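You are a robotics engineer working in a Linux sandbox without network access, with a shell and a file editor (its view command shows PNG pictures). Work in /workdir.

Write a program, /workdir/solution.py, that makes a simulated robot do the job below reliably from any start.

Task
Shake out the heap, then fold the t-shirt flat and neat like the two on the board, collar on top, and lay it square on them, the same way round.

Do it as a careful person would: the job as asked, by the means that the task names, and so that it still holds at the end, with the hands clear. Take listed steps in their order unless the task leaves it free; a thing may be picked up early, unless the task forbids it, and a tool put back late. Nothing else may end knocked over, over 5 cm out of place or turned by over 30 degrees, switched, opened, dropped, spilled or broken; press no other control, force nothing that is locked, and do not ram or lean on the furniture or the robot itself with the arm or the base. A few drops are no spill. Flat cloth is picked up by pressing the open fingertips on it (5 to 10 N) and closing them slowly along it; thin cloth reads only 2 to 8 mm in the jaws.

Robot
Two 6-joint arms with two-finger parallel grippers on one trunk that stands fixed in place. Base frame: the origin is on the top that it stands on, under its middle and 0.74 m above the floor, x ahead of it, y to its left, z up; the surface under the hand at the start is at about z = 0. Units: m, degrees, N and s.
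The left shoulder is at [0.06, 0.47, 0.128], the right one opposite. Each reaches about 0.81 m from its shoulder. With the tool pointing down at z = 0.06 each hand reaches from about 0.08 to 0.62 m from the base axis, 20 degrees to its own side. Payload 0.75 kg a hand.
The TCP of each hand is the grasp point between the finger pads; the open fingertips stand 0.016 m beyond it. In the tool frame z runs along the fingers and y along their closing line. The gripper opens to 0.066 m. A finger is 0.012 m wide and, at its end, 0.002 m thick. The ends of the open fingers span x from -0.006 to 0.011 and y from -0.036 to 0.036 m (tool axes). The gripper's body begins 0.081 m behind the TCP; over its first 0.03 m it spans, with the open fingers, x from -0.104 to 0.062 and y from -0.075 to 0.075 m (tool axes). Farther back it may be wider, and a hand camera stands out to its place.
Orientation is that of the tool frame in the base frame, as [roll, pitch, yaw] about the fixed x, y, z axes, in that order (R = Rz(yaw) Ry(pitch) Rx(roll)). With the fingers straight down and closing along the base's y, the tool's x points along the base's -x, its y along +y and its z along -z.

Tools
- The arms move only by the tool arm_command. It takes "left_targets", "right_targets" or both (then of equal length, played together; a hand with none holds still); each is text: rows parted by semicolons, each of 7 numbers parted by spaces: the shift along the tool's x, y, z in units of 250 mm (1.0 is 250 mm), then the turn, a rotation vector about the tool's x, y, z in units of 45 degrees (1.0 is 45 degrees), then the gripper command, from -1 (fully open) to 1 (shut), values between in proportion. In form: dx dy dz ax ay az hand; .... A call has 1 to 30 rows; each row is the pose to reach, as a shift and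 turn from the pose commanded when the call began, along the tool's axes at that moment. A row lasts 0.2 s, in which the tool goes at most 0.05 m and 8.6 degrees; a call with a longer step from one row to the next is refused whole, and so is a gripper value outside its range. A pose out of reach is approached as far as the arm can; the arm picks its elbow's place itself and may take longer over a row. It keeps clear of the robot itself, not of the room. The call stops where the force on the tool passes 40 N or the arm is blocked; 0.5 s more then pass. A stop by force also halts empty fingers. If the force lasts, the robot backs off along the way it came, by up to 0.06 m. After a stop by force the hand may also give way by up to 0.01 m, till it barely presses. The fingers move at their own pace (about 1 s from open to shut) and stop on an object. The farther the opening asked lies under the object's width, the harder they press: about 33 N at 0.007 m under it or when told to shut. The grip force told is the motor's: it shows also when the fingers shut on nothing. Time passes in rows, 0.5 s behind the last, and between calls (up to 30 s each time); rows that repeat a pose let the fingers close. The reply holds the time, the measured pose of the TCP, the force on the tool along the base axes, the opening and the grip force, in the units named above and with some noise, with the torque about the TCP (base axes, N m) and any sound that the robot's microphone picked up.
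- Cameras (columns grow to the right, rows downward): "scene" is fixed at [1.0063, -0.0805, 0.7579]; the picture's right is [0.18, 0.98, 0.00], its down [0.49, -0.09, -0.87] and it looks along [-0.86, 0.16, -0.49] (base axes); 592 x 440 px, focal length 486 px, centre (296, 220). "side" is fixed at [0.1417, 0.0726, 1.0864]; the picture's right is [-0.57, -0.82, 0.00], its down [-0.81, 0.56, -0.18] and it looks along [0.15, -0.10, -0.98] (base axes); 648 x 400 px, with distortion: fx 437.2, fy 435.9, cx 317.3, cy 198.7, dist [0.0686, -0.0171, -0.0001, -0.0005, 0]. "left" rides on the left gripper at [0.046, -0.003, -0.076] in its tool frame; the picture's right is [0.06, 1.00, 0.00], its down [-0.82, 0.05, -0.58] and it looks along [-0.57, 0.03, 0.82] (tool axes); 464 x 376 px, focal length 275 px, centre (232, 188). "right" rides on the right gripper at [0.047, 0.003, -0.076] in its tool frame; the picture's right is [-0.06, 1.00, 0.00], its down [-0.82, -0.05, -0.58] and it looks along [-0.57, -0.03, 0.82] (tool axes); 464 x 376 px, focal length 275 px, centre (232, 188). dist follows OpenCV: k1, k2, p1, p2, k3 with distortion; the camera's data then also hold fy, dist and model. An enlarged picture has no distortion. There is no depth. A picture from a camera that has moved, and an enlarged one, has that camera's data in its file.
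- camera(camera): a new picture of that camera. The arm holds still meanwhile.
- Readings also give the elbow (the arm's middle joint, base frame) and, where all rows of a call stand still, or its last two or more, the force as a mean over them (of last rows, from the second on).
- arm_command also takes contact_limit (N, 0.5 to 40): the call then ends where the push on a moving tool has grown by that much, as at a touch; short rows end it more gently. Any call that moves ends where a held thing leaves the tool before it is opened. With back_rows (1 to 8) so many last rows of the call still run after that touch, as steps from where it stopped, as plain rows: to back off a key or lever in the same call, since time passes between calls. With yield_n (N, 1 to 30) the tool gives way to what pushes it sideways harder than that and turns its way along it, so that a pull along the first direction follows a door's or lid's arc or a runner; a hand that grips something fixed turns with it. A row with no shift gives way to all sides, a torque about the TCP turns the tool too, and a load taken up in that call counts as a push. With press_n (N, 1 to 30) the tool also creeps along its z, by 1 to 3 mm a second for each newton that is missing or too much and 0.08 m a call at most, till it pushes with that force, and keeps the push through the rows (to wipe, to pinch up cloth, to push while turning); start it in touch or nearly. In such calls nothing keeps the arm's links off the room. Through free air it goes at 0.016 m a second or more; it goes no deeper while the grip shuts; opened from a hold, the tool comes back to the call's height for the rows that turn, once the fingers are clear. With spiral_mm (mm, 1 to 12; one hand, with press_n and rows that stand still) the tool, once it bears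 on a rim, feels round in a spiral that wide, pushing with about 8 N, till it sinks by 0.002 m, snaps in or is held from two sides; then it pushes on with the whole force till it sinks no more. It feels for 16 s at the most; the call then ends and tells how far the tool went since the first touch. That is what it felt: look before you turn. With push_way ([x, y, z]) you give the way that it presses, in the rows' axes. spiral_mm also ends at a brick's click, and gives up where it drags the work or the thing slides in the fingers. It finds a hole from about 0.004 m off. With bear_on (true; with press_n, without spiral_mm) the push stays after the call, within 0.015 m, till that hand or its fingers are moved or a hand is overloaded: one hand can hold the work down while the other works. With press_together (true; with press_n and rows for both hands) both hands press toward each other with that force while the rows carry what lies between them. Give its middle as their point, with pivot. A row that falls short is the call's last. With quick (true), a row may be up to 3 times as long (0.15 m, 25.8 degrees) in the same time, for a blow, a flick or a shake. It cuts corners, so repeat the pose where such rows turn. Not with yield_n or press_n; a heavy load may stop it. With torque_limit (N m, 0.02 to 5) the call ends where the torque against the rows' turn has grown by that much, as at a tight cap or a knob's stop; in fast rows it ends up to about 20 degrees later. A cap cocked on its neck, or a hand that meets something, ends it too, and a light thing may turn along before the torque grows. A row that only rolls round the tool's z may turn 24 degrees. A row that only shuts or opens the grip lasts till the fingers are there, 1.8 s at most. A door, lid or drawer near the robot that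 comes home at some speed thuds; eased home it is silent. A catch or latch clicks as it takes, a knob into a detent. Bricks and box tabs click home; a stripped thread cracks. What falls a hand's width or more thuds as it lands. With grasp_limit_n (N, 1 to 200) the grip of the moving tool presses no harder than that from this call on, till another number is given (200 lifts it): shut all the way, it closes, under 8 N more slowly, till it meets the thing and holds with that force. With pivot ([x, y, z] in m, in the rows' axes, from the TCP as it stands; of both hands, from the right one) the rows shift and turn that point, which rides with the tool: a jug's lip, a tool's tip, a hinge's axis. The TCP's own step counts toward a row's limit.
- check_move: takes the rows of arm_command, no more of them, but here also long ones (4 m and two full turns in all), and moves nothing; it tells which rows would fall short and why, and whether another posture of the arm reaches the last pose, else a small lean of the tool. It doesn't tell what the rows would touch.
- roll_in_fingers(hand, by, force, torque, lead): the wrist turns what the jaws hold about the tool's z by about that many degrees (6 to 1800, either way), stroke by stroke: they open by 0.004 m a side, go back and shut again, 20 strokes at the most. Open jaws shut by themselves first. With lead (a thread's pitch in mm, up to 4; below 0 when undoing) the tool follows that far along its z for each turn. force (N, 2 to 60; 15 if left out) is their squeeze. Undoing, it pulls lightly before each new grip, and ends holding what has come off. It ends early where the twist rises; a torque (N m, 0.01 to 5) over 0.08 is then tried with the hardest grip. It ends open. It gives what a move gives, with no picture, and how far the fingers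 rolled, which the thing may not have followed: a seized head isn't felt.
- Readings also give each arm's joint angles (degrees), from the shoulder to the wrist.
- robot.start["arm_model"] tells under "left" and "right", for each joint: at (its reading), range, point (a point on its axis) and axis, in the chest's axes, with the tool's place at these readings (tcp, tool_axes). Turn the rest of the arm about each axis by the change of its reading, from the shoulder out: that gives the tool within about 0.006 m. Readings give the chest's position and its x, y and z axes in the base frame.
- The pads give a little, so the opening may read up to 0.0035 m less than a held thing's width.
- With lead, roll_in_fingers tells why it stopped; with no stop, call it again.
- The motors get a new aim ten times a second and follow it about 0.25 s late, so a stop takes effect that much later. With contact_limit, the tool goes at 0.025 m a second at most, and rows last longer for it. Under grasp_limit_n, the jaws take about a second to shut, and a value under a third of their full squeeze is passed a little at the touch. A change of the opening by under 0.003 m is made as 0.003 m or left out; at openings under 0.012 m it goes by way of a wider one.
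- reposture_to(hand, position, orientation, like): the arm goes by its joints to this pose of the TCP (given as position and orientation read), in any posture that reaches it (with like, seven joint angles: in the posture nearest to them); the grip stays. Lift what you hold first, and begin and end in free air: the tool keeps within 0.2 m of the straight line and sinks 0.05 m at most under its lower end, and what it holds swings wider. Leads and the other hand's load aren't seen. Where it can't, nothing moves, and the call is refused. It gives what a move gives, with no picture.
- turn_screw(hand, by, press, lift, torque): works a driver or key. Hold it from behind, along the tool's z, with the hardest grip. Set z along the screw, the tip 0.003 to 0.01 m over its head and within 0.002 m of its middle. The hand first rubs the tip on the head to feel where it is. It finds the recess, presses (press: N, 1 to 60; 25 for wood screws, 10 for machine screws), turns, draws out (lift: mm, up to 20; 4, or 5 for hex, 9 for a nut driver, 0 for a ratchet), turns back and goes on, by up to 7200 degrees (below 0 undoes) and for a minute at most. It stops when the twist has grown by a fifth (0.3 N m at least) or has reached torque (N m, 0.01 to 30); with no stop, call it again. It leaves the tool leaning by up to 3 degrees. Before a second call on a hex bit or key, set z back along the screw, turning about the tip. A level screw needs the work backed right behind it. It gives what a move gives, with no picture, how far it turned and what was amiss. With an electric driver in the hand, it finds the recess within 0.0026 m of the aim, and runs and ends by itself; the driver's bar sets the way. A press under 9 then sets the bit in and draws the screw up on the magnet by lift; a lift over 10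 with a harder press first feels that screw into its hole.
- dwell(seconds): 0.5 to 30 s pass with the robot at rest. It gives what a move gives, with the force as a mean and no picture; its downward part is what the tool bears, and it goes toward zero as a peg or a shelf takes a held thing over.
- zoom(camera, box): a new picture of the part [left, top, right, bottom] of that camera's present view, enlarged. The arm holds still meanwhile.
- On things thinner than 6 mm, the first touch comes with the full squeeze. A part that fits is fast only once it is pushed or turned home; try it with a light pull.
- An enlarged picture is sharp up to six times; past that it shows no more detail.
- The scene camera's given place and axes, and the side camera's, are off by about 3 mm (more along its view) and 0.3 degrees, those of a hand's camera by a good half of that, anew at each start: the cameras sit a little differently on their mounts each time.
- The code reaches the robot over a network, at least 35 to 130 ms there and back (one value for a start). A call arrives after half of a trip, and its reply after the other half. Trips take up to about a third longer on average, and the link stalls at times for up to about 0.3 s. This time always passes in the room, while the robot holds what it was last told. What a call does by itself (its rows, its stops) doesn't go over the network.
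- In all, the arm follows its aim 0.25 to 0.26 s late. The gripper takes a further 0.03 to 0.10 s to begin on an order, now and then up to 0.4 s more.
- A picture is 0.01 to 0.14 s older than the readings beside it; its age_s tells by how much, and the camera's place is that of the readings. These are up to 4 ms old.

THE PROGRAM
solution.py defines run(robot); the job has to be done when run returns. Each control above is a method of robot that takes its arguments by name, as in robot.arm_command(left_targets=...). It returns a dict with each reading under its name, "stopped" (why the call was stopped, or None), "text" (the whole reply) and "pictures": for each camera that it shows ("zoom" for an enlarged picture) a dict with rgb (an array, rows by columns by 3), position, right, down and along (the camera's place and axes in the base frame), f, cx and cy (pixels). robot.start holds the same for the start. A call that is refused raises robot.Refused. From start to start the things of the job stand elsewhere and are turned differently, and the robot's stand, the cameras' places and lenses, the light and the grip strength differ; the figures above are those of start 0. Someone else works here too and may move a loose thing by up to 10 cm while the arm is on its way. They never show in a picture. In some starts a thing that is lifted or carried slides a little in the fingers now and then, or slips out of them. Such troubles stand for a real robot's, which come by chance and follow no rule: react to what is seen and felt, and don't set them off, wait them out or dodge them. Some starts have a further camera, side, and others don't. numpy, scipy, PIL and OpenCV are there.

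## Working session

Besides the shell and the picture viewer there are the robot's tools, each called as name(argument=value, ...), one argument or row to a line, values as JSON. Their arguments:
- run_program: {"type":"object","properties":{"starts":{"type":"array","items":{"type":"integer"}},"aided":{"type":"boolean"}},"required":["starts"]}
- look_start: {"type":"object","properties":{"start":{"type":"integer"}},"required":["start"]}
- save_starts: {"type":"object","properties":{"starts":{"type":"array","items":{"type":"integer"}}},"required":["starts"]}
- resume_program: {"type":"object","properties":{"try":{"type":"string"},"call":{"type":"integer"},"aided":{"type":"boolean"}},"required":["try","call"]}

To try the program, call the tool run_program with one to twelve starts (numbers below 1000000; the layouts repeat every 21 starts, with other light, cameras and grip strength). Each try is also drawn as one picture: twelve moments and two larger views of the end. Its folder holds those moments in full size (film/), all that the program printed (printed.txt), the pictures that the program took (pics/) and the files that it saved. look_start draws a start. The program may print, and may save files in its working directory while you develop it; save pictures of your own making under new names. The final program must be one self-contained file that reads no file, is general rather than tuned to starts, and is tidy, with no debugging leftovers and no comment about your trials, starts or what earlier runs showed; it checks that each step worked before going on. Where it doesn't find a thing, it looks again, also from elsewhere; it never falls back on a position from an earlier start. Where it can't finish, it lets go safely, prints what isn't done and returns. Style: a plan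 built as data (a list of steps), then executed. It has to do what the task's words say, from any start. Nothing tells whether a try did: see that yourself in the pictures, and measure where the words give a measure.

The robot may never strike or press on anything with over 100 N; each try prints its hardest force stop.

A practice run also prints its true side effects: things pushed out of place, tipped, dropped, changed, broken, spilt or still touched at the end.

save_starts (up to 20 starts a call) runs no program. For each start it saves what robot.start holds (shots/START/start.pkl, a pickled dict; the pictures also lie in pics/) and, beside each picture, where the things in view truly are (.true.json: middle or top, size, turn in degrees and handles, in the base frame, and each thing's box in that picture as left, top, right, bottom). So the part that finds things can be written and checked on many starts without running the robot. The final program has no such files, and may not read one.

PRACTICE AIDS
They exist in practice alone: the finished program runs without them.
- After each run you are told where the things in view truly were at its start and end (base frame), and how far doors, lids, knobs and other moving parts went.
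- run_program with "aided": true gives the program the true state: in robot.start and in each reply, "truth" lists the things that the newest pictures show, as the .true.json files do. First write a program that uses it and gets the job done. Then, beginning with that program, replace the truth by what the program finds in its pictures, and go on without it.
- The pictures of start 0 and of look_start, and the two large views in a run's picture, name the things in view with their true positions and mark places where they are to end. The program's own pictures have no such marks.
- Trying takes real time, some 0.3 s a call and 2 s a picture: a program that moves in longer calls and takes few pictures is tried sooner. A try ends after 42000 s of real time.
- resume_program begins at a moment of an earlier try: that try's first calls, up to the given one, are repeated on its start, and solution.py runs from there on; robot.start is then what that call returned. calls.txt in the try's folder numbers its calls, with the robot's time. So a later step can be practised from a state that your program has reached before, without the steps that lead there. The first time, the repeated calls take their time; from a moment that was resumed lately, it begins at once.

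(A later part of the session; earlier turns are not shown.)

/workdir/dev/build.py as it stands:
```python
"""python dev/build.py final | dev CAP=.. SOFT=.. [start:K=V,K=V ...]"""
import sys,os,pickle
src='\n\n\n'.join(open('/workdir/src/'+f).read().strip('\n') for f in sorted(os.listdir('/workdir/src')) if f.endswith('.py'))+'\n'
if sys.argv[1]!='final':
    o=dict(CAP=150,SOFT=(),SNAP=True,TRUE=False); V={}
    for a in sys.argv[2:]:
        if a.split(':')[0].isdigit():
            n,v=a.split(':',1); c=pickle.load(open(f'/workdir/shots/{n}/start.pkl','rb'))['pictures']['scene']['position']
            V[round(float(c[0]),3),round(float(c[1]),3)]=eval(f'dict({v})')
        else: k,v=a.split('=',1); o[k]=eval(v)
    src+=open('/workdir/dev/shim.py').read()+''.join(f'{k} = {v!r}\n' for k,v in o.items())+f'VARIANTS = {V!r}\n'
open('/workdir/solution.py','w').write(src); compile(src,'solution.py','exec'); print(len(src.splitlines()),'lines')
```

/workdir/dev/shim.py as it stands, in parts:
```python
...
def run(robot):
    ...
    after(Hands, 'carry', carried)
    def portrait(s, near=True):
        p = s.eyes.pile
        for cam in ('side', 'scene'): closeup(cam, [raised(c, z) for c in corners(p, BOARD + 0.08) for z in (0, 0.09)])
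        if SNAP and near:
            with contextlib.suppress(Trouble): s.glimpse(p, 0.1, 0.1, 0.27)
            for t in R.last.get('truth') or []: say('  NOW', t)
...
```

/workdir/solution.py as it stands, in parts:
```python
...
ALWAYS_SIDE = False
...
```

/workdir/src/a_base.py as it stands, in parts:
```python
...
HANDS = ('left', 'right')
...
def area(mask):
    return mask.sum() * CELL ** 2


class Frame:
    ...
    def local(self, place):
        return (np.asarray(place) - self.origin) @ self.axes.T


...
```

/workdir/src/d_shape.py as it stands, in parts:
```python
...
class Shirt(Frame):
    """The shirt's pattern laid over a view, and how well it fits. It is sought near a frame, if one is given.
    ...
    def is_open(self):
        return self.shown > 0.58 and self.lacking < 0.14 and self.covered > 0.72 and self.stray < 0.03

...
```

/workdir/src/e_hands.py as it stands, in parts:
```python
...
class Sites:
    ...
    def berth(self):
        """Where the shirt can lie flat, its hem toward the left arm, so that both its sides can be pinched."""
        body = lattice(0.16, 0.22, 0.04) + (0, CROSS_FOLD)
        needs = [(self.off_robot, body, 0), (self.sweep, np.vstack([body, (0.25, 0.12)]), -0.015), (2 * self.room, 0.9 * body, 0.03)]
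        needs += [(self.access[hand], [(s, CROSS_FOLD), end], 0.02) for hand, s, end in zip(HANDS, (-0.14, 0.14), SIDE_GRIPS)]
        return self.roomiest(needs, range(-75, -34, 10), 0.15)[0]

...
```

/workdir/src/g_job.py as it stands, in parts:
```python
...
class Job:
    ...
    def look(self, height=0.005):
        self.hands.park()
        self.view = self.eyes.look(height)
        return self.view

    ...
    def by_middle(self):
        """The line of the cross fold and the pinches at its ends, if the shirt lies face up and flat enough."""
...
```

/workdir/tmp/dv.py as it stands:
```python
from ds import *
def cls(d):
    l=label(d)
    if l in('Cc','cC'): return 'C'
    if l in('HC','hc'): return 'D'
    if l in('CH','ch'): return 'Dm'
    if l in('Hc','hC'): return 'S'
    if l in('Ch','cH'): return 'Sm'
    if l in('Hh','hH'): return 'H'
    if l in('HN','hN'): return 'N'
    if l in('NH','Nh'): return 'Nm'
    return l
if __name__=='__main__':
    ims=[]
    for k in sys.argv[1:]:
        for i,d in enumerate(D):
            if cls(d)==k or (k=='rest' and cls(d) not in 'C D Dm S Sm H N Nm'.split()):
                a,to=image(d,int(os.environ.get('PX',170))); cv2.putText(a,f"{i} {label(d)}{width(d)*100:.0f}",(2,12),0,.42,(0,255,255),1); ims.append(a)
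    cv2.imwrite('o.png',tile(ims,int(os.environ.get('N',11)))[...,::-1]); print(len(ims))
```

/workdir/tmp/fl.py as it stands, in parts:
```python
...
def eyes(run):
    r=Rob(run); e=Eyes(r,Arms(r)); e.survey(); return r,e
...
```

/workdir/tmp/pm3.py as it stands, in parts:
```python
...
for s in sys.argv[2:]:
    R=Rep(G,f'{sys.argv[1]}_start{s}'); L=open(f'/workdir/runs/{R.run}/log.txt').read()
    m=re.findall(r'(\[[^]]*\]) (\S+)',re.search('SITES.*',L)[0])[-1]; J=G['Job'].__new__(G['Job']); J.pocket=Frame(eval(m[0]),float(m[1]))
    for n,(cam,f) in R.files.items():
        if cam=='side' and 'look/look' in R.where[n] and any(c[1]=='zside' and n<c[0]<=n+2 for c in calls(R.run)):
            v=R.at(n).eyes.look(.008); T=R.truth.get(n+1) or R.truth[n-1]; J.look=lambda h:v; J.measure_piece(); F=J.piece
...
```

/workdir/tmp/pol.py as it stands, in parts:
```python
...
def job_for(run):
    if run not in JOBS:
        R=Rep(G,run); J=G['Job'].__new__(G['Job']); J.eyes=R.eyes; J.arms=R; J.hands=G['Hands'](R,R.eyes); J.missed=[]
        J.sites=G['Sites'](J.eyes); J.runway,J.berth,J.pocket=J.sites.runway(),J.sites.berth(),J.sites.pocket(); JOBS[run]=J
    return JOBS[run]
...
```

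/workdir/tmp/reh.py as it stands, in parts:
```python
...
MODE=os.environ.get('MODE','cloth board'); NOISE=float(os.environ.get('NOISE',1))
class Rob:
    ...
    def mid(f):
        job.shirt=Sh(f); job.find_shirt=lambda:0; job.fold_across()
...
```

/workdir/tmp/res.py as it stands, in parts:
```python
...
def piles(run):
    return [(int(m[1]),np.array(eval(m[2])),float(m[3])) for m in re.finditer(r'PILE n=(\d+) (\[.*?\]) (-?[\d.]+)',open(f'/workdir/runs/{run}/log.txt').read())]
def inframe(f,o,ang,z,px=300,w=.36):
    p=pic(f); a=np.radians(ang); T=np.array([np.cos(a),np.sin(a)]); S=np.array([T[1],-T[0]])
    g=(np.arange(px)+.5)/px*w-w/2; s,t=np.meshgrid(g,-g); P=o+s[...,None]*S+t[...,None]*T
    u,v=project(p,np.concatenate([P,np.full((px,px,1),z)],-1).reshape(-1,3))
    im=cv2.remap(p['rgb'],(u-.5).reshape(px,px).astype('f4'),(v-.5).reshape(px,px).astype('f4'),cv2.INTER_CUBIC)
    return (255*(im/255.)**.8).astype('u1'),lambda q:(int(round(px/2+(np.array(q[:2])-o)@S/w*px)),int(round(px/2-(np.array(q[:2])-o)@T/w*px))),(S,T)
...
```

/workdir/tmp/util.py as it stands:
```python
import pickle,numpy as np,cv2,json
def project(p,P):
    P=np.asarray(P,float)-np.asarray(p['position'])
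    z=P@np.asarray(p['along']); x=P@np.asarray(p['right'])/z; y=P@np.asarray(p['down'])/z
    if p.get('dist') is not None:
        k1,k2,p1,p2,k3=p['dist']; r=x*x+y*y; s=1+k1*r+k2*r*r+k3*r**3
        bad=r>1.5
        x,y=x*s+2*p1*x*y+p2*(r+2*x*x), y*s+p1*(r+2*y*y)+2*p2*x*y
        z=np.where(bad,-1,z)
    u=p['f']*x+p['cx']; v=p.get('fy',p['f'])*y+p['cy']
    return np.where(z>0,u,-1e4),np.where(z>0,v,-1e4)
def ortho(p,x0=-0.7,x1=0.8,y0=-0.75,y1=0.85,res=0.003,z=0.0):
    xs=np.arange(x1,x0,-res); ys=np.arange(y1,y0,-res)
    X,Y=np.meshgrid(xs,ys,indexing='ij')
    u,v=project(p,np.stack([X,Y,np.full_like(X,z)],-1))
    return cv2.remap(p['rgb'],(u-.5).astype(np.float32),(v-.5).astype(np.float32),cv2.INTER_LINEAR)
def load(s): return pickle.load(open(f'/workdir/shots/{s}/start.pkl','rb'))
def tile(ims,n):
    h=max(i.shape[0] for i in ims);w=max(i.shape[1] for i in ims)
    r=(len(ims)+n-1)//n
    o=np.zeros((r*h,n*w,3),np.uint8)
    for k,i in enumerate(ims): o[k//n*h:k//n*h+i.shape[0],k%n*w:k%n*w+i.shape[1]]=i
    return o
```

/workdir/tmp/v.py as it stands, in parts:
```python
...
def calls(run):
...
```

View /workdir/tmp/o.png

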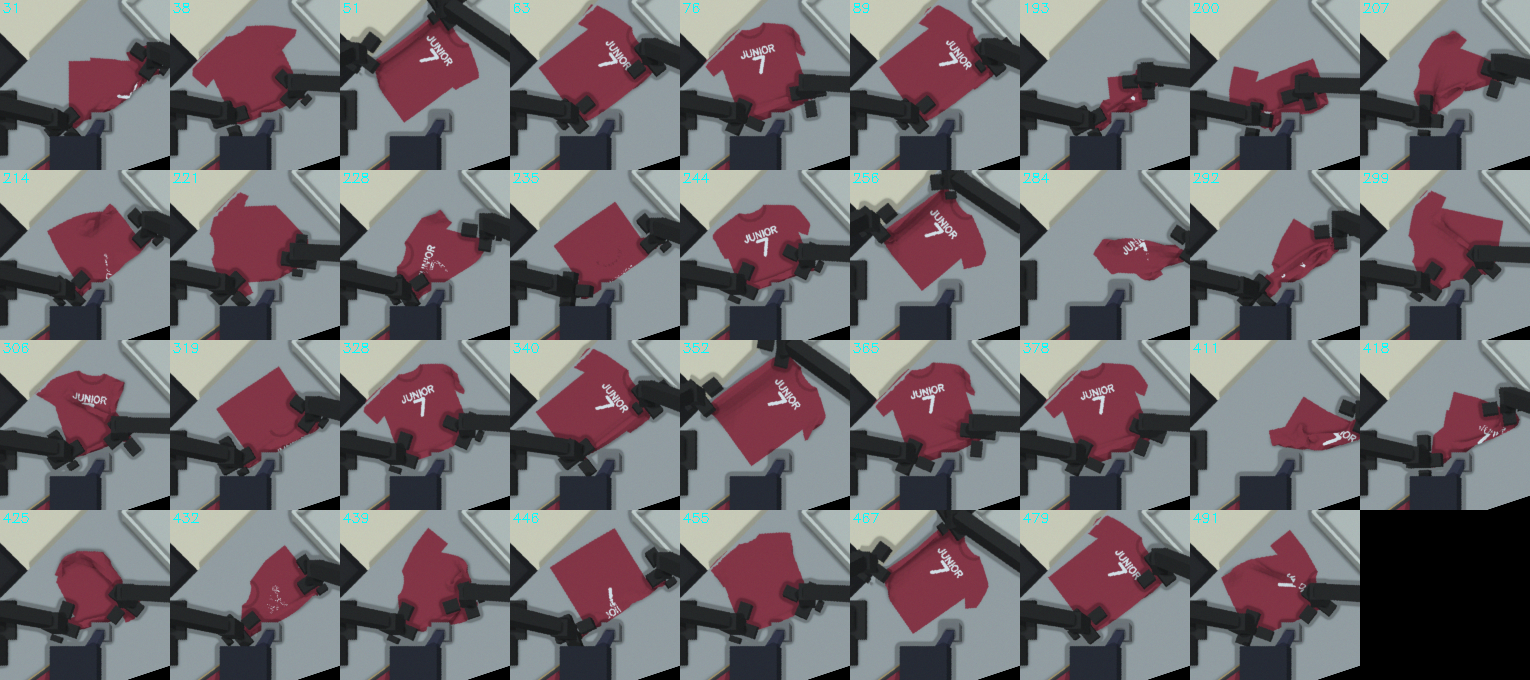

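```bash
cd /workdir/tmp; cat > mid.py <<'EOF'
from pol import *
import re
ims=[]
for s in sys.argv[2:]:
    run=f'{sys.argv[1]}_start{s}'; J=job_for(run); R=J.arms
    for n,(cam,f) in R.files.items():
        if cam=='side' and R.where[n].startswith(('ready/look','look/look')) and min(R.aims[n][h][2] for h in HANDS)>.2:
            try: v=R.at(n).eyes.look()
            except Trouble: continue
            if area(v.cloth)<.11 or area(v.marks)<.001: continue
            J.view=v; J.side_lays=1; J.shirt=sh=Shirt(v,None,np.zeros_like(v.cloth)); R.holds=lambda h:False
            hem,top_=G['borders'](v,sh,1,(-.08,.08)); bp=np.percentile(sh.local(sh.marks)[:,1],2)-G['PRINT']; t=G['CROSS_FOLD']+.7*bp+.3*(hem.mean()-G['HEM']); far,near=np.median(G['borders'](v,sh,0,t-np.arange(.01,.07,.01)),1).clip(-.168,.168)
            try: fr,poses=J.by_middle(); r='OK'
            except Trouble as e: r=str(e)[-12:]; poses={}
            a=top(f,(.2,.1),.7,200).copy(); to=lambda q:(int((.45-q[1])/.7*200),int((.55-q[0])/.7*200))
            for p in poses.values(): cv2.circle(a,to(p),4,(0,255,0),1)
            for k,tx in enumerate([f'{s}:{n} {r} op{int(sh.is_open())}',f'h{(hem+.24-bp).round(3)*1000} t{(min(top_)-bp)*1000:.0f}',f'w{(near-far)*1000:.0f} l{sh.lacking:.2f}']): cv2.putText(a,tx,(2,12+13*k),0,.4,(0,255,0) if r=='OK' else (0,0,255),1)
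            ims.append(a)
cv2.imwrite('o.png',tile(ims,8)[...,::-1]); print(len(ims))
EOF
python mid.py 016 21 22 23 25 26 27 28 29 31 33 36 39
```

```text
23
```

View /workdir/tmp/o.png

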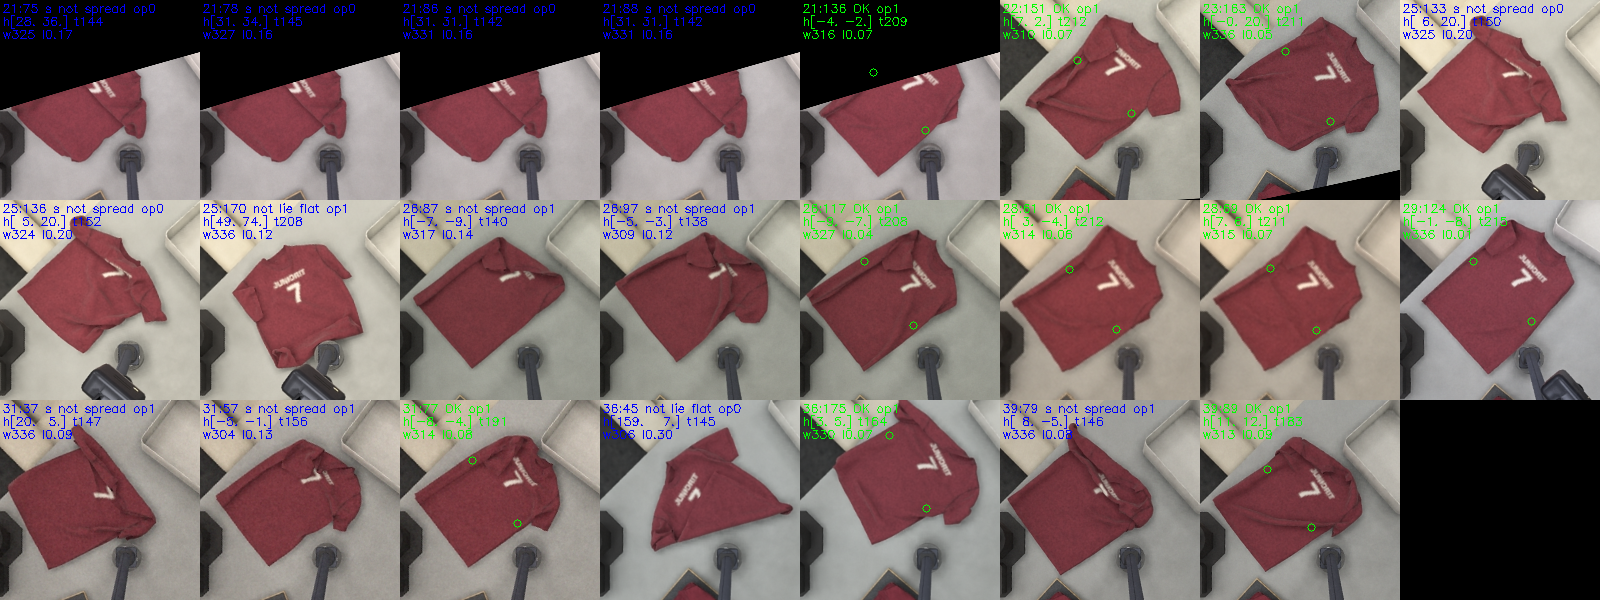

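```bash
cd /workdir/runs; for s in 22 28 29 39; do echo $s $(grep -c '"lies_open": true' 016_start$s/log.txt) $(grep -c '"lies_open": false' 016_start$s/log.txt); done; grep NOW 016_start28/log.txt | tail -4 | cut -c1-700
```

```text
22 0 0
28 0 0
29 0 0
39 0 0
  NOW {'name': 'folded junior t-shirt', 'centre': [-0.331, 0.205, 0.04], 'size': [0.215, 0.244, 0.021], 'yaw': -59.0, 'tilt': 0, 'foot_top_z': [0.03, 0.05]}
  NOW {'name': 'folded junior t-shirt', 'centre': [-0.334, 0.206, 0.019], 'size': [0.215, 0.244, 0.021], 'yaw': -60.0, 'tilt': 0, 'foot_top_z': [0.009, 0.03]}
  NOW {'name': 'shirt board', 'centre': [-0.324, 0.203, 0.005], 'size': [0.24, 0.29, 0.009], 'yaw': -61.0, 'tilt': 0, 'foot_top_z': [0.0, 0.009]}
  NOW {'name': 'shirt tub', 'centre': [0.371, -0.277, 0.045], 'size': [0.31, 0.235, 0.09], 'yaw': 50.0, 'tilt': 0, 'foot_top_z': [0.0, 0.09]}
```

```bash
cd /workdir/runs; grep -h 'lies_open' 016_start28/log.txt | sed 's/.*lies_open//' | sort | uniq -c | sort -rn | head -5 | cut -c1-200; grep START 016_start28/log.txt | cut -c1-900 | head -3; grep NOW 016_start28/log.txt | grep own_corners | tail -1 | cut -c1-900
```

```text
     43 ": 0.45}
     32 ": 0.22}
     12 ": 0.3}
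     10 ": 0.21}
      9 ": 0.18}
START {'name': 'junior t-shirt', 'centre': [-0.041, -0.155, 0.035], 'corners': [[-0.009, -0.242, 0.01], [0.083, -0.126, 0.004], [-0.092, -0.064, 0.006], [-0.157, -0.178, 0.01]], 'top_z': 0.126, 'own_corners': [[0.019, -0.101, 0.002], [-0.022, -0.167, 0.001], [-0.123, -0.097, 0.001], [0.053, -0.164, 0.003]], 'lies_open': 0.17, 'neck': [-0.144, -0.182, 0.002]}
START {'name': 'shirt tub', 'centre': [0.371, -0.277, 0.045], 'size': [0.31, 0.235, 0.09], 'yaw': 50.0, 'tilt': 0, 'foot_top_z': [0.0, 0.09]}
  NOW {'name': 'junior t-shirt', 'centre': [-0.354, 0.217, 0.072], 'corners': [[-0.205, 0.193, 0.052], [-0.275, 0.353, 0.053], [-0.471, 0.23, 0.093], [-0.403, 0.113, 0.073]], 'top_z': 0.116, 'own_corners': [[-0.27, 0.204, 0.052], [-0.279, 0.253, 0.067], [-0.326, 0.283, 0.06], [-0.332, 0.176, 0.051]], 'lies_open': 0.22, 'neck': [-0.247, 0.304, 0.05]}
```

```bash
cd /workdir; cp -r src src_v5
python dev/build.py dev CAP=190 "SOFT=('measure_piece',)" 41:ALWAYS_SIDE=True 43:ALWAYS_SIDE=True 47:ALWAYS_SIDE=True 51:ALWAYS_SIDE=True 54:ALWAYS_SIDE=True 58:ALWAYS_SIDE=True; tail -5 solution.py; MODE="cloth board" python tmp/reh.py 19 20 3 9 13 16 | cut -c1-330
```

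```text
CAP = 205
SOFT = ()
SNAP = True
TRUE = False
VARIANTS = {}
19 X 12 | fetch 12 x4 | Z 1 | re 1 | back 32 x3 | [0.008 0.006] 3
20 X 4 | fetch 12 x3 | Z 6 | re 6 | back 32 x2 | [0.009 0.001] 0
3 X 25 | fetch 12 x3 | Z -1r:[park, move][0.06 0.09 0.17][ 6  0 92] | re 2 | back 31 x2 | [ 0.    -0.007] -7
9 X 16 | fetch 12 x3 | Z 2 | re 5 | back 35 x3 | [0.004 0.008] 0
13 X 14 | fetch 12 x4 | Z 9 | re 9 | back 23 x3 | [0.006 0.004] 0
16 X 2 | fetch 12 x4 | Z -1r:[park, move][0.05 0.09 0.17][ 6  0 95] | re -1r:[park, move][0.05 0.09 0.17][ 6  0 95] | back 6 x4 | [0.006 0.006] 2Traceback (most recent call last):
  File "/workdir/dev/build.py", line 8, in <module>
    n,v=a.split(':',1); c=pickle.load(open(f'/workdir/shots/{n}/start.pkl','rb'))['pictures']['scene']['position']
                                      ~~~~^^^^^^^^^^^^^^^^^^^^^^^^^^^^^^^^^^^^^^
FileNotFoundError: [Errno 2] No such file or directory: '/workdir/shots/41/start.pkl'
```

```bash
cd /workdir; ls shots | sort -n | tr '\n' ' '
```

```text
0 1 2 3 4 5 6 7 8 9 10 11 12 13 14 15 16 17 18 19 20 21 22 23 24 25 26 27 28 29 30 31 32 33 34 35 36 37 38 39 100 257 1001 2002 3333 5004 7777 12345 23456 45678 77777 100001 234567 345678 456789 567890 678901 789012 890123 999999 
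```

save_starts(
  starts=[41,43,47,51,54,58],
)

```text
shots/41: start.pkl, pics/000_scene.true.json, pics/000_right.true.json, pics/000_left.true.json, pics/000_side.true.json
shots/43: start.pkl, pics/000_scene.true.json, pics/000_right.true.json, pics/000_left.true.json, pics/000_side.true.json
shots/47: start.pkl, pics/000_scene.true.json, pics/000_right.true.json, pics/000_left.true.json, pics/000_side.true.json
shots/51: start.pkl, pics/000_scene.true.json, pics/000_right.true.json, pics/000_left.true.json, pics/000_side.true.json
shots/54: start.pkl, pics/000_scene.true.json, pics/000_right.true.json, pics/000_left.true.json, pics/000_side.true.json
shots/58: start.pkl, pics/000_scene.true.json, pics/000_right.true.json, pics/000_left.true.json, pics/000_side.true.json
```

```bash
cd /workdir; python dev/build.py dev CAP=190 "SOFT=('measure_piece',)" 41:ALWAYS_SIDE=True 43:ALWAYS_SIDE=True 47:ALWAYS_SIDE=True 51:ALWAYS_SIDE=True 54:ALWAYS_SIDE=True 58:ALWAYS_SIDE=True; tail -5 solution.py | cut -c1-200
```

```text
1568 lines
CAP = 190
SOFT = ('measure_piece',)
SNAP = True
TRUE = False
VARIANTS = {(0.953, 0.274): {'ALWAYS_SIDE': True}, (0.926, -0.591): {'ALWAYS_SIDE': True}, (0.827, 0.023): {'ALWAYS_SIDE': True}, (-0.481, -0.447): {'ALWAYS_SIDE': True}, (0.841, 0.12): {'ALWAYS_SIDE'
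```

run_program(
  starts=[40,41,42,43,45,47,51,52,54,55,58,18],
  aided=true,
)

```text
start 40: the program ran to its end; ended at 325 s after 206 calls; force stops 0; side effects: none; picture: runs/018_start40/film.png
truly, at the start (base frame, m): junior t-shirt middle [-0.041, -0.155, 0.035], its own corners (two of the hem, then the upper outer ends) [[0.019, -0.101, 0.002], [-0.022, -0.167, 0.001], [-0.123, -0.097, 0.001], [0.053, -0.164, 0.003]], the middle of its top edge [-0.144, -0.182, 0.002], 17% lying open; shirt tub middle [0.34, -0.235, 0.045], turned 37.0 degrees
truly, at the end (base frame, m): junior t-shirt middle [-0.326, 0.169, 0.062], its own corners (two of the hem, then the upper outer ends) [[-0.262, 0.23, 0.052], [-0.293, 0.18, 0.066], [-0.325, 0.191, 0.06], [-0.267, 0.168, 0.051]], the middle of its top edge [-0.228, 0.259, 0.039], 27% lying open; shirt tub middle [0.34, -0.235, 0.045], turned 37.0 degrees
variant {}
t=7 n=9 Could not shake out the heap: a pinch caught no cloth.
Done.
t=325 calls=206 wall=163 min

start 41: the program ran to its end; ended at 359 s after 253 calls; force stops 0; side effects: none; picture: runs/018_start41/film.png
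truly, at the start (base frame, m): junior t-shirt middle [-0.041, -0.155, 0.035], its own corners (two of the hem, then the upper outer ends) [[0.019, -0.101, 0.002], [-0.022, -0.167, 0.001], [-0.123, -0.097, 0.001], [0.053, -0.164, 0.003]], the middle of its top edge [-0.144, -0.182, 0.002], 17% lying open; shirt tub middle [0.368, -0.259, 0.045], turned 44.0 degrees
truly, at the end (base frame, m): junior t-shirt middle [-0.291, 0.198, 0.064], its own corners (two of the hem, then the upper outer ends) [[-0.218, 0.122, 0.037], [-0.186, 0.207, 0.054], [-0.283, 0.091, 0.027], [-0.255, 0.147, 0.054]], the middle of its top edge [-0.166, 0.223, 0.061], 24% lying open; shirt tub middle [0.368, -0.259, 0.045], turned 44.0 degrees
variant {'ALWAYS_SIDE': True}
t=8 n=9 Could not shake out the heap: a pinch caught no cloth.
t=84 n=61 Could not fold the shirt across: a pinch caught no cloth.
t=98 n=69 Could not fold the shirt across: a pinch caught no cloth.
Done.
t=359 calls=253 wall=162 min

start 42: the program ran to its end; ended at 344 s after 212 calls; force stops 0; side effects: none; picture: runs/018_start42/film.png
truly, at the start (base frame, m): junior t-shirt middle [-0.008, -0.164, 0.035], its own corners (two of the hem, then the upper outer ends) [[-0.068, -0.217, 0.002], [-0.027, -0.151, 0.001], [0.073, -0.221, 0.001], [-0.102, -0.155, 0.003]], the middle of its top edge [0.094, -0.136, 0.002], 17% lying open; shirt tub middle [0.428, -0.277, 0.045], turned 36.0 degrees
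truly, at the end (base frame, m): junior t-shirt middle [-0.327, 0.141, 0.051], its own corners (two of the hem, then the upper outer ends) [[-0.371, 0.007, 0.006], [-0.443, 0.227, 0.005], [-0.246, 0.192, 0.063], [-0.277, 0.113, 0.051]], the middle of its top edge [-0.156, 0.209, 0.054], 33% lying open; shirt tub middle [0.428, -0.277, 0.045], turned 36.0 degrees
variant {}
Done.
t=344 calls=212 wall=165 min

start 43: the program ran to its end; ended at 398 s after 226 calls; force stops 0; side effects: shirt board was pushed out of place; shirt loose is still touched; picture: runs/018_start43/film.png
truly, at the start (base frame, m): junior t-shirt middle [0.027, -0.199, 0.035], its own corners (two of the hem, then the upper outer ends) [[-0.033, -0.253, 0.002], [0.008, -0.186, 0.001], [0.109, -0.256, 0.001], [-0.067, -0.19, 0.003]], the middle of its top edge [0.13, -0.172, 0.002], 17% lying open; shirt tub middle [0.446, -0.274, 0.045], turned 38.0 degrees
truly, at the end (base frame, m): junior t-shirt middle [-0.036, 0.234, 0.137], its own corners (two of the hem, then the upper outer ends) [[-0.014, 0.118, 0.055], [-0.128, 0.191, 0.059], [-0.009, 0.226, 0.118], [0.013, 0.124, 0.056]], the middle of its top edge [0.12, 0.284, 0.181], 20% lying open; folded junior t-shirt middle [0.026, 0.183, 0.04], turned -92.0 degrees; folded junior t-shirt middle [0.025, 0.186, 0.019], turned -93.0 degrees; shirt board middle [0.027, 0.183, 0.005], turned -91.0 degrees
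variant {'ALWAYS_SIDE': True}
t=204 n=102 Could not spread the shirt: the shirt does not come to lie flat.
TIME UP
t=398 calls=226 wall=192 min

start 45: the program ran to its end; ended at 458 s after 291 calls; force stops 0; side effects: shirt loose is still touched; picture: runs/018_start45/film.png
truly, at the start (base frame, m): junior t-shirt middle [0.027, -0.199, 0.035], its own corners (two of the hem, then the upper outer ends) [[-0.033, -0.253, 0.002], [0.008, -0.186, 0.001], [0.109, -0.256, 0.001], [-0.067, -0.19, 0.003]], the middle of its top edge [0.13, -0.172, 0.002], 17% lying open; shirt tub middle [0.436, -0.32, 0.045], turned 59.0 degrees
truly, at the end (base frame, m): junior t-shirt middle [0.272, -0.016, 0.272], its own corners (two of the hem, then the upper outer ends) [[0.298, -0.02, 0.495], [0.311, -0.014, 0.386], [0.196, -0.034, 0.123], [0.291, 0.04, 0.168]], the middle of its top edge [0.319, 0.001, 0.13], 11% lying open
variant {}
t=248 n=151 Could not check the shirt on the pile: a pinch caught no cloth.
t=263 n=162 Could not check the shirt on the pile: a pinch caught no cloth.
t=280 n=173 Could not check the shirt on the pile: a pinch caught no cloth.
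t=297 n=184 Could not check the shirt on the pile: a pinch caught no cloth.
t=314 n=195 Could not check the shirt on the pile: a pinch caught no cloth.
t=330 n=206 Could not check the shirt on the pile: a pinch caught no cloth.
t=348 n=217 Could not check the shirt on the pile: a pinch caught no cloth.
t=356 n=226 Could not check the shirt on the pile: the shirt does not lie neatly.
TIME UP
t=457 calls=291 wall=192 min

start 47: the program ran to its end; ended at 399 s after 261 calls; force stops 0; side effects: shirt board was pushed out of place; shirt loose is still touched; picture: runs/018_start47/film.png
truly, at the start (base frame, m): junior t-shirt middle [-0.041, -0.155, 0.035], its own corners (two of the hem, then the upper outer ends) [[0.019, -0.101, 0.002], [-0.022, -0.167, 0.001], [-0.123, -0.097, 0.001], [0.053, -0.164, 0.003]], the middle of its top edge [-0.144, -0.182, 0.002], 17% lying open; shirt tub middle [0.37, -0.245, 0.045], turned 48.0 degrees
truly, at the end (base frame, m): junior t-shirt middle [-0.023, 0.183, 0.064], its own corners (two of the hem, then the upper outer ends) [[0.055, 0.165, 0.052], [0.028, 0.186, 0.072], [-0.007, 0.228, 0.067], [0.034, 0.147, 0.052]], the middle of its top edge [0.117, 0.175, 0.055], 28% lying open; folded junior t-shirt middle [0.012, 0.177, 0.04], turned -89.0 degrees; folded junior t-shirt middle [0.008, 0.18, 0.019], turned -90.0 degrees; shirt board middle [0.011, 0.178, 0.005], turned -88.0 degrees; shirt tub middle [0.37, -0.245, 0.045], turned 48.0 degrees
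variant {'ALWAYS_SIDE': True}
t=137 n=95 Could not spread the shirt: the shirt does not come to lie flat.
TIME UP
t=399 calls=254 wall=192 min

start 51: the program ran to its end; ended at 308 s after 155 calls; force stops 0; side effects: shirt loose is still touched; picture: runs/018_start51/film.png
truly, at the start (base frame, m): junior t-shirt middle [-0.041, -0.155, 0.035], its own corners (two of the hem, then the upper outer ends) [[0.019, -0.101, 0.002], [-0.022, -0.167, 0.001], [-0.123, -0.097, 0.001], [0.053, -0.164, 0.003]], the middle of its top edge [-0.144, -0.182, 0.002], 17% lying open; shirt tub middle [0.372, -0.26, 0.045], turned 42.0 degrees
truly, at the end (base frame, m): junior t-shirt middle [0.177, 0.089, 0.008], its own corners (two of the hem, then the upper outer ends) [[0.297, 0.338, 0.013], [0.46, 0.041, 0.009], [0.197, -0.167, 0.028], [-0.025, 0.203, 0.041]], the middle of its top edge [0.152, 0.099, 0.006], 70% lying open; shirt tub middle [0.372, -0.26, 0.045], turned 42.0 degrees; folded junior t-shirt middle [-0.302, 0.169, 0.04], turned -34.0 degrees; shirt board middle [-0.302, 0.169, 0.005], turned -34.0 degrees; folded junior t-shirt middle [-0.306, 0.168, 0.019], turned -35.0 degrees
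variant {'ALWAYS_SIDE': True}
t=202 n=101 Could not spread the shirt: the shirt does not come to lie flat.
TIME UP
t=307 calls=155 wall=190 min

start 52: the program ran to its end; ended at 344 s after 204 calls; force stops 0; side effects: shirt loose is still touched; picture: runs/018_start52/film.png
truly, at the start (base frame, m): junior t-shirt middle [-0.041, -0.155, 0.035], its own corners (two of the hem, then the upper outer ends) [[0.019, -0.101, 0.002], [-0.022, -0.167, 0.001], [-0.123, -0.097, 0.001], [0.053, -0.164, 0.003]], the middle of its top edge [-0.144, -0.182, 0.002], 17% lying open; shirt tub middle [0.382, -0.238, 0.045], turned 52.0 degrees
truly, at the end (base frame, m): junior t-shirt middle [-0.292, 0.196, 0.065], its own corners (two of the hem, then the upper outer ends) [[-0.196, 0.194, 0.052], [-0.237, 0.207, 0.054], [-0.286, 0.207, 0.068], [-0.272, 0.199, 0.051]], the middle of its top edge [-0.17, 0.228, 0.052], 27% lying open; folded junior t-shirt middle [-0.272, 0.19, 0.04], turned -74.0 degrees; folded junior t-shirt middle [-0.277, 0.194, 0.019], turned -75.0 degrees; shirt board middle [-0.274, 0.192, 0.005], turned -74.0 degrees; shirt tub middle [0.382, -0.238, 0.045], turned 52.0 degrees
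variant {}
TIME UP
t=344 calls=204 wall=191 min

start 54: the program ran to its end; ended at 331 s after 181 calls; force stops 0; side effects: shirt loose is still touched; picture: runs/018_start54/film.png
truly, at the start (base frame, m): junior t-shirt middle [-0.041, -0.155, 0.035], its own corners (two of the hem, then the upper outer ends) [[0.019, -0.101, 0.002], [-0.022, -0.167, 0.001], [-0.123, -0.097, 0.001], [0.053, -0.164, 0.003]], the middle of its top edge [-0.144, -0.182, 0.002], 17% lying open; shirt tub middle [0.362, -0.221, 0.045], turned 53.0 degrees
truly, at the end (base frame, m): junior t-shirt middle [0.415, 0.179, 0.387], its own corners (two of the hem, then the upper outer ends) [[0.406, 0.351, 0.501], [0.447, 0.235, 0.441], [0.359, 0.093, 0.23], [0.47, 0.118, 0.307]], the middle of its top edge [0.459, 0.052, 0.437], 19% lying open
variant {'ALWAYS_SIDE': True}
t=204 n=109 Could not spread the shirt: the shirt does not come to lie flat.
TIME UP
t=330 calls=181 wall=191 min

start 55: the program ran to its end; ended at 437 s after 291 calls; force stops 0; side effects: shirt board was pushed out of place; picture: runs/018_start55/film.png
truly, at the start (base frame, m): junior t-shirt middle [0.027, -0.199, 0.035], its own corners (two of the hem, then the upper outer ends) [[-0.033, -0.253, 0.002], [0.008, -0.186, 0.001], [0.109, -0.256, 0.001], [-0.067, -0.19, 0.003]], the middle of its top edge [0.13, -0.172, 0.002], 17% lying open; shirt tub middle [0.421, -0.289, 0.045], turned 22.0 degrees
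truly, at the end (base frame, m): junior t-shirt middle [-0.244, 0.131, 0.063], its own corners (two of the hem, then the upper outer ends) [[-0.176, 0.213, 0.052], [-0.163, 0.178, 0.052], [-0.257, 0.152, 0.061], [-0.205, 0.125, 0.051]], the middle of its top edge [-0.165, 0.228, 0.054], 27% lying open; shirt tub middle [0.421, -0.289, 0.045], turned 22.0 degrees
truly, parts that move: cream mailer tuck flap turns from 90 (shut) to 0 (open) degrees: -0 at the start, -0 to -0 on the way, -0 at the end
variant {}
t=4 n=8 Could not shake out the heap: the shirt was moved.
t=190 n=119 Could not fold the shirt across: the shirt was moved.
t=196 n=126 Could not fold the shirt across: the shirt was moved.
t=202 n=133 Could not fold the shirt across: the shirt was moved.
t=208 n=140 Could not fold the shirt across: the shirt was moved.
t=214 n=147 Could not fold the shirt across: the shirt was moved.
t=335 n=229 Could not fold the sides under on the pile: a pinch caught no cloth.
TIME UP
t=437 calls=291 wall=190 min

start 58: the program ran to its end; ended at 309 s after 168 calls; force stops 0; side effects: shirt loose is still touched; picture: runs/018_start58/film.png
truly, at the start (base frame, m): junior t-shirt middle [-0.041, -0.155, 0.035], its own corners (two of the hem, then the upper outer ends) [[0.019, -0.101, 0.002], [-0.022, -0.167, 0.001], [-0.123, -0.097, 0.001], [0.053, -0.164, 0.003]], the middle of its top edge [-0.144, -0.182, 0.002], 17% lying open; shirt tub middle [0.395, -0.258, 0.045], turned 40.0 degrees
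truly, at the end (base frame, m): junior t-shirt middle [0.177, 0.032, 0.01], its own corners (two of the hem, then the upper outer ends) [[0.132, 0.247, 0.002], [0.073, 0.245, 0.002], [0.29, 0.003, 0.021], [0.219, -0.11, 0.001]], the middle of its top edge [0.168, -0.154, 0.026], 58% lying open; shirt tub middle [0.395, -0.258, 0.045], turned 40.0 degrees
variant {'ALWAYS_SIDE': True}
t=208 n=109 Could not spread the shirt: the shirt does not come to lie flat.
TIME UP
t=309 calls=168 wall=191 min

start 18: the program ran to its end; ended at 311 s after 170 calls; force stops 0; side effects: shirt loose is still touched; picture: runs/018_start18/film.png
truly, at the start (base frame, m): junior t-shirt middle [-0.041, -0.155, 0.035], its own corners (two of the hem, then the upper outer ends) [[0.019, -0.101, 0.002], [-0.022, -0.167, 0.001], [-0.123, -0.097, 0.001], [0.053, -0.164, 0.003]], the middle of its top edge [-0.144, -0.182, 0.002], 17% lying open; shirt tub middle [0.341, -0.228, 0.045], turned 42.0 degrees
truly, at the end (base frame, m): junior t-shirt middle [0.48, 0.204, 0.298], its own corners (two of the hem, then the upper outer ends) [[0.476, 0.048, 0.477], [0.436, 0.35, 0.506], [0.439, 0.351, 0.163], [0.536, 0.041, 0.169]], the middle of its top edge [0.497, 0.212, 0.083], 15% lying open
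variant {}
t=5 n=8 Could not shake out the heap: the shirt was moved.
t=137 n=78 Could not spread the shirt: the shirt is twisted.
TIME UP
t=310 calls=169 wall=190 min
```

```bash
cd /workdir; ls runs | tail -14 | tr '\n' ' '; cat tmp/res.py; cat tmp/v.py; for s in 40 41 42 43 45 47 52 55; do echo "--$s"; grep -E "JUDGE|PIECE|SOFT" runs/018_start$s/log.txt | cut -c1-90 | head -7; done
```

```text
016_start36 016_start39 018_start18 018_start40 018_start41 018_start42 018_start43 018_start45 018_start47 018_start51 018_start52 018_start54 018_start55 018_start58 """res.py RUN lanes : result pictures in the pile's true frame (collar up), outline of the pile and +-2.5cm"""
from v import *
import ast
def events(run):
    L=open(f'/workdir/runs/{run}/log.txt').read().splitlines(); n=0; out=[]; cur=None
    for l in L:
        m=re.match(r'\[(\d+) ',l)
        if m: n=int(m[1]); cur=None
        if l.startswith('  NOW'):
            if cur is None: cur=[]; out.append((n,cur))
            cur.append(ast.literal_eval(l[6:]))
    return out
def piles(run):
    return [(int(m[1]),np.array(eval(m[2])),float(m[3])) for m in re.finditer(r'PILE n=(\d+) (\[.*?\]) (-?[\d.]+)',open(f'/workdir/runs/{run}/log.txt').read())]
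def inframe(f,o,ang,z,px=300,w=.36):
    p=pic(f); a=np.radians(ang); T=np.array([np.cos(a),np.sin(a)]); S=np.array([T[1],-T[0]])
    g=(np.arange(px)+.5)/px*w-w/2; s,t=np.meshgrid(g,-g); P=o+s[...,None]*S+t[...,None]*T
    u,v=project(p,np.concatenate([P,np.full((px,px,1),z)],-1).reshape(-1,3))
    im=cv2.remap(p['rgb'],(u-.5).reshape(px,px).astype('f4'),(v-.5).reshape(px,px).astype('f4'),cv2.INTER_CUBIC)
    return (255*(im/255.)**.8).astype('u1'),lambda q:(int(round(px/2+(np.array(q[:2])-o)@S/w*px)),int(round(px/2-(np.array(q[:2])-o)@T/w*px))),(S,T)
if __name__=='__main__':
    ims=[]; px=int(os.environ.get('PX',300))
    for s in sys.argv[2:]:
        run=f'{sys.argv[1]}_start{s}'; C=calls(run)
        for n,T in events(run):
            F=sorted([t for t in T if t['name'].startswith('folded')],key=lambda t:-t['centre'][2]); sh=[t for t in T if 'own_corners' in t]
            if F: o,ang=np.array(F[0]['centre'][:2]),F[0]['yaw']+90
            else: _,o,ang=[p for p in piles(run) if p[0]<=n][-1]
            for cam in os.environ.get('CAMS','zside').split(','):
                c=[c for c in C if c[1]==cam and n-6<=c[0]<=n]
                if not c: continue
                im,to,(S,Tt)=inframe(c[-1][4],o,ang,.062,px)
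                for m,col in((0,(0,255,0)),(.025,(255,255,0))):
                    cv2.rectangle(im,to(o-S*(.1075+m)+Tt*(.122+m)),to(o+S*(.1075+m)-Tt*(.122+m)),col,1)
                if sh:
                    for q in sh[0]['own_corners']: cv2.circle(im,to(q),3,(0,255,255),1)
                    cv2.circle(im,to(sh[0]['neck']),3,(255,255,255),-1)
                cv2.putText(im,f"{s}:{n} {'T' if F else 'fit'} top={sh[0].get('top_z') if sh else ''}",(2,11),0,.4,(0,0,255),1); ims.append(im)
    cv2.imwrite('o.png',tile(ims,int(os.environ.get('N',6)))[...,::-1])
"""v.py 016/28:lo-hi[,n..] ... [cams=side,zside] [px= n= w= c= z=]  : pictures of a run (myNNN files); side/zside as top views"""
import sys,glob,os,re,json
from util import *
def pic(f):
    d=json.load(open(f[:-4]+'.json')); d['rgb']=cv2.imread(f)[...,::-1].copy(); return d
def calls(run):
    W={}
    for l in open(f'/workdir/runs/{run}/log.txt'):
        m=re.match(r'\[(\d+) t=([\d.]+) .*?\] (?:camera|zoom) (\S*) ',l)
        if m: W[int(m[1])]=(m[3],float(m[2]))
    out=[]
    for f in sorted(glob.glob(f'/workdir/runs/{run}/my*.png')):
        n,cam=os.path.basename(f)[2:-4].split('_'); out.append((int(n),cam,*W.get(int(n),('',0)),f))
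    return out
def top(f,c,w,px,z=.005): return ortho(pic(f),c[0]-w/2,c[0]+w/2,c[1]-w/2,c[1]+w/2,w/px,z)[:px,:px]
def crop(f,P,w,px):
    p=pic(f); P=np.array(P); u,v=project(p,P[None]); h=p['f']*w/2/np.linalg.norm(np.array(p['position'])-P)
    return cv2.warpAffine(p['rgb'],np.array([[px/2/h,0,px/2-u[0]*px/2/h],[0,px/2/h,px/2-v[0]*px/2/h]]),(px,px),flags=cv2.INTER_CUBIC)
def fit(a,px):
    k=px/max(a.shape[:2]); a=cv2.resize(a,None,fx=k,fy=k,interpolation=cv2.INTER_AREA); o=np.zeros((px,px,3),'u1'); o[:a.shape[0],:a.shape[1]]=a[:px,:px]; return o
if __name__=='__main__':
    kw=dict(px=220,n=8,w=.7,c=(.15,.08),z=.005,g=.8,raw=0,row=1); ims=[]; cams=None
    for a in sys.argv[1:]:
        if a.startswith('cams='): cams=a[5:].split(',')
        elif '=' in a: k,v=a.split('='); kw[k]=eval(v)
    px=kw['px']
    for a in [a for a in sys.argv[1:] if '=' not in a]:
        r,*ns=a.split(':'); r=r.replace('/','_start'); want=set(); exact=set()
        for x in (ns[0].split(',') if ns else ['0-999']):
            if '-' in x: lo,hi=map(int,x.split('-')); want|=set(range(lo,hi+1))
            else: exact.add(int(x))
        C=calls(r)
        for i,(n,cam,where,t,f) in enumerate(C):
            if n not in exact:
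                if n not in want: continue
                if cams:
                    if ('snap' if cam=='scene' and 'snap' in where else cam) not in cams or 'has_moved' in where: continue
                elif 'has_moved' in where or (cam=='scene' and 'snap' not in where): continue
            if cam=='side' and not kw['raw']:
                im=top(f,kw['c'],kw['w'],px,kw['z'])
                if i+1<len(C) and C[i+1][1]=='scene': im=np.where(im.sum(2,keepdims=True)>0,im,top(C[i+1][4],kw['c'],kw['w'],px,kw['z']))
            elif cam=='scene' and not kw['raw']: im=crop(f,[.2,.08,.27],.9,px) if 'snap' in where else crop(f,[*kw['c'],kw['z']],kw['w'],px)
            else: im=fit(pic(f)['rgb'],px)
            im=(255*(im/255.)**kw['g']).astype('u1').copy(); cv2.putText(im,f"{r.split('start')[1]}:{n} {where.split('/')[0][-9:]} {t:.0f}",(2,11),0,.38,(0,255,255),1); ims.append(im)
        while kw['row'] and len(ims)%kw['n']: ims.append(np.zeros((1,1,3),np.uint8))
    cv2.imwrite('/workdir/tmp/o.png',tile(ims,kw['n'])[...,::-1]); print(len(ims))
--40
  PIECE [0.226, 0.185] -27.1 length=0.261
  PIECE [0.226, 0.185] -27.1 length=0.260
  JUDGE n=153 shown=0.98 off=[0.005, -0.009] jut=0.0000
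--41
  PIECE [0.225, 0.17] -18.0 length=0.222
  PIECE [0.224, 0.17] -18.0 length=0.223
  JUDGE n=163 shown=0.91 off=[-0.0, -0.015] jut=0.0000
--42
  PIECE [0.227, 0.118] -13.7 length=0.237
  PIECE [0.228, 0.119] -14.0 length=0.237
  JUDGE n=179 shown=0.97 off=[-0.002, -0.011] jut=0.0000
--43
  PIECE [0.222, 0.15] -9.6 length=0.233
  PIECE [0.222, 0.15] -9.7 length=0.232
--45
  PIECE [0.237, 0.119] -20.4 length=0.230
  PIECE [0.237, 0.119] -20.3 length=0.230
  JUDGE n=145 shown=1.05 off=[0.002, -0.023] jut=0.0022
  JUDGE n=156 shown=1.05 off=[-0.003, -0.022] jut=0.0018
  JUDGE n=167 shown=1.06 off=[-0.005, -0.023] jut=0.0018
  JUDGE n=178 shown=1.07 off=[-0.011, -0.017] jut=0.0010
  JUDGE n=189 shown=1.06 off=[-0.017, -0.013] jut=0.0006
--47
  PIECE [0.202, 0.188] -16.4 length=0.257
  PIECE [0.202, 0.189] -16.8 length=0.258
--52
  PIECE [0.204, 0.201] -17.5 length=0.236
  PIECE [0.205, 0.201] -17.4 length=0.236
  JUDGE n=178 shown=1.01 off=[-0.01, -0.009] jut=0.0000
--55
  PIECE [0.256, 0.145] -31.3 length=0.233
  PIECE [0.256, 0.145] -31.2 length=0.233
  PIECE [0.251, 0.143] -32.8 length=0.236
  JUDGE n=257 shown=1.02 off=[-0.02, -0.005] jut=0.0000
```

```bash
cd /workdir/tmp; cat > res2.py <<'EOF'
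"""res2.py RUN lanes: every portrait (zside/zscene) in the pile's frame"""
from res import *
ims=[]; px=int(os.environ.get('PX',260)); N=int(os.environ.get('N',6)); MAX=int(os.environ.get('MAX',3))
for s in sys.argv[2:]:
    run=f'{sys.argv[1]}_start{s}'; C=calls(run); L=open(f'/workdir/runs/{run}/log.txt').read(); P=piles(run); k=0
    TR={}; n=0
    for l in L.splitlines():
        m=re.match(r'\[(\d+) ',l)
        if m: n=int(m[1])
        if 'TRUTH' in l: TR[n]=json.loads(l.split('TRUTH')[1])
    for c in C:
        if c[1]==os.environ.get('CAM','zside') and 'portrait' in c[2]:
            k+=1
            if k>MAX: break
            _,o,ang=[p for p in P if p[0]<=c[0]][-1]
            m=[m for m in re.finditer(r'PILE n=(\d+) .*?\| f (\[.*?\]) (-?\d+)',L) if int(m[1])==[p for p in P if p[0]<=c[0]][-1][0]]
            if m: o=o-np.array(eval(m[0][2]))/1000; ang-=float(m[0][3])
            im,to,(S,Tt)=inframe(c[4],o,ang,.062,px)
            for mm,col in((0,(0,255,0)),(.025,(255,255,0))): cv2.rectangle(im,to(o-S*(.1075+mm)+Tt*(.122+mm)),to(o+S*(.1075+mm)-Tt*(.122+mm)),col,1)
            T=TR.get(c[0]) or TR[max(t for t in TR if t<=c[0]+1)]
            for q in T['own_corners']: cv2.circle(im,to(q),3,(0,255,255),1)
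            cv2.circle(im,to(T['neck']),3,(255,255,255),-1)
            cv2.putText(im,f"{s}:{c[0]} {c[2].split('/')[0]} {'T' if m else 'fit'} top={T['top_z']}",(2,11),0,.4,(0,0,255),1); ims.append(im)
cv2.imwrite('o.png',tile(ims,N)[...,::-1])
EOF
python res2.py 018 40 41 42 43 45 47 52 55
```

```text
(no output)
```

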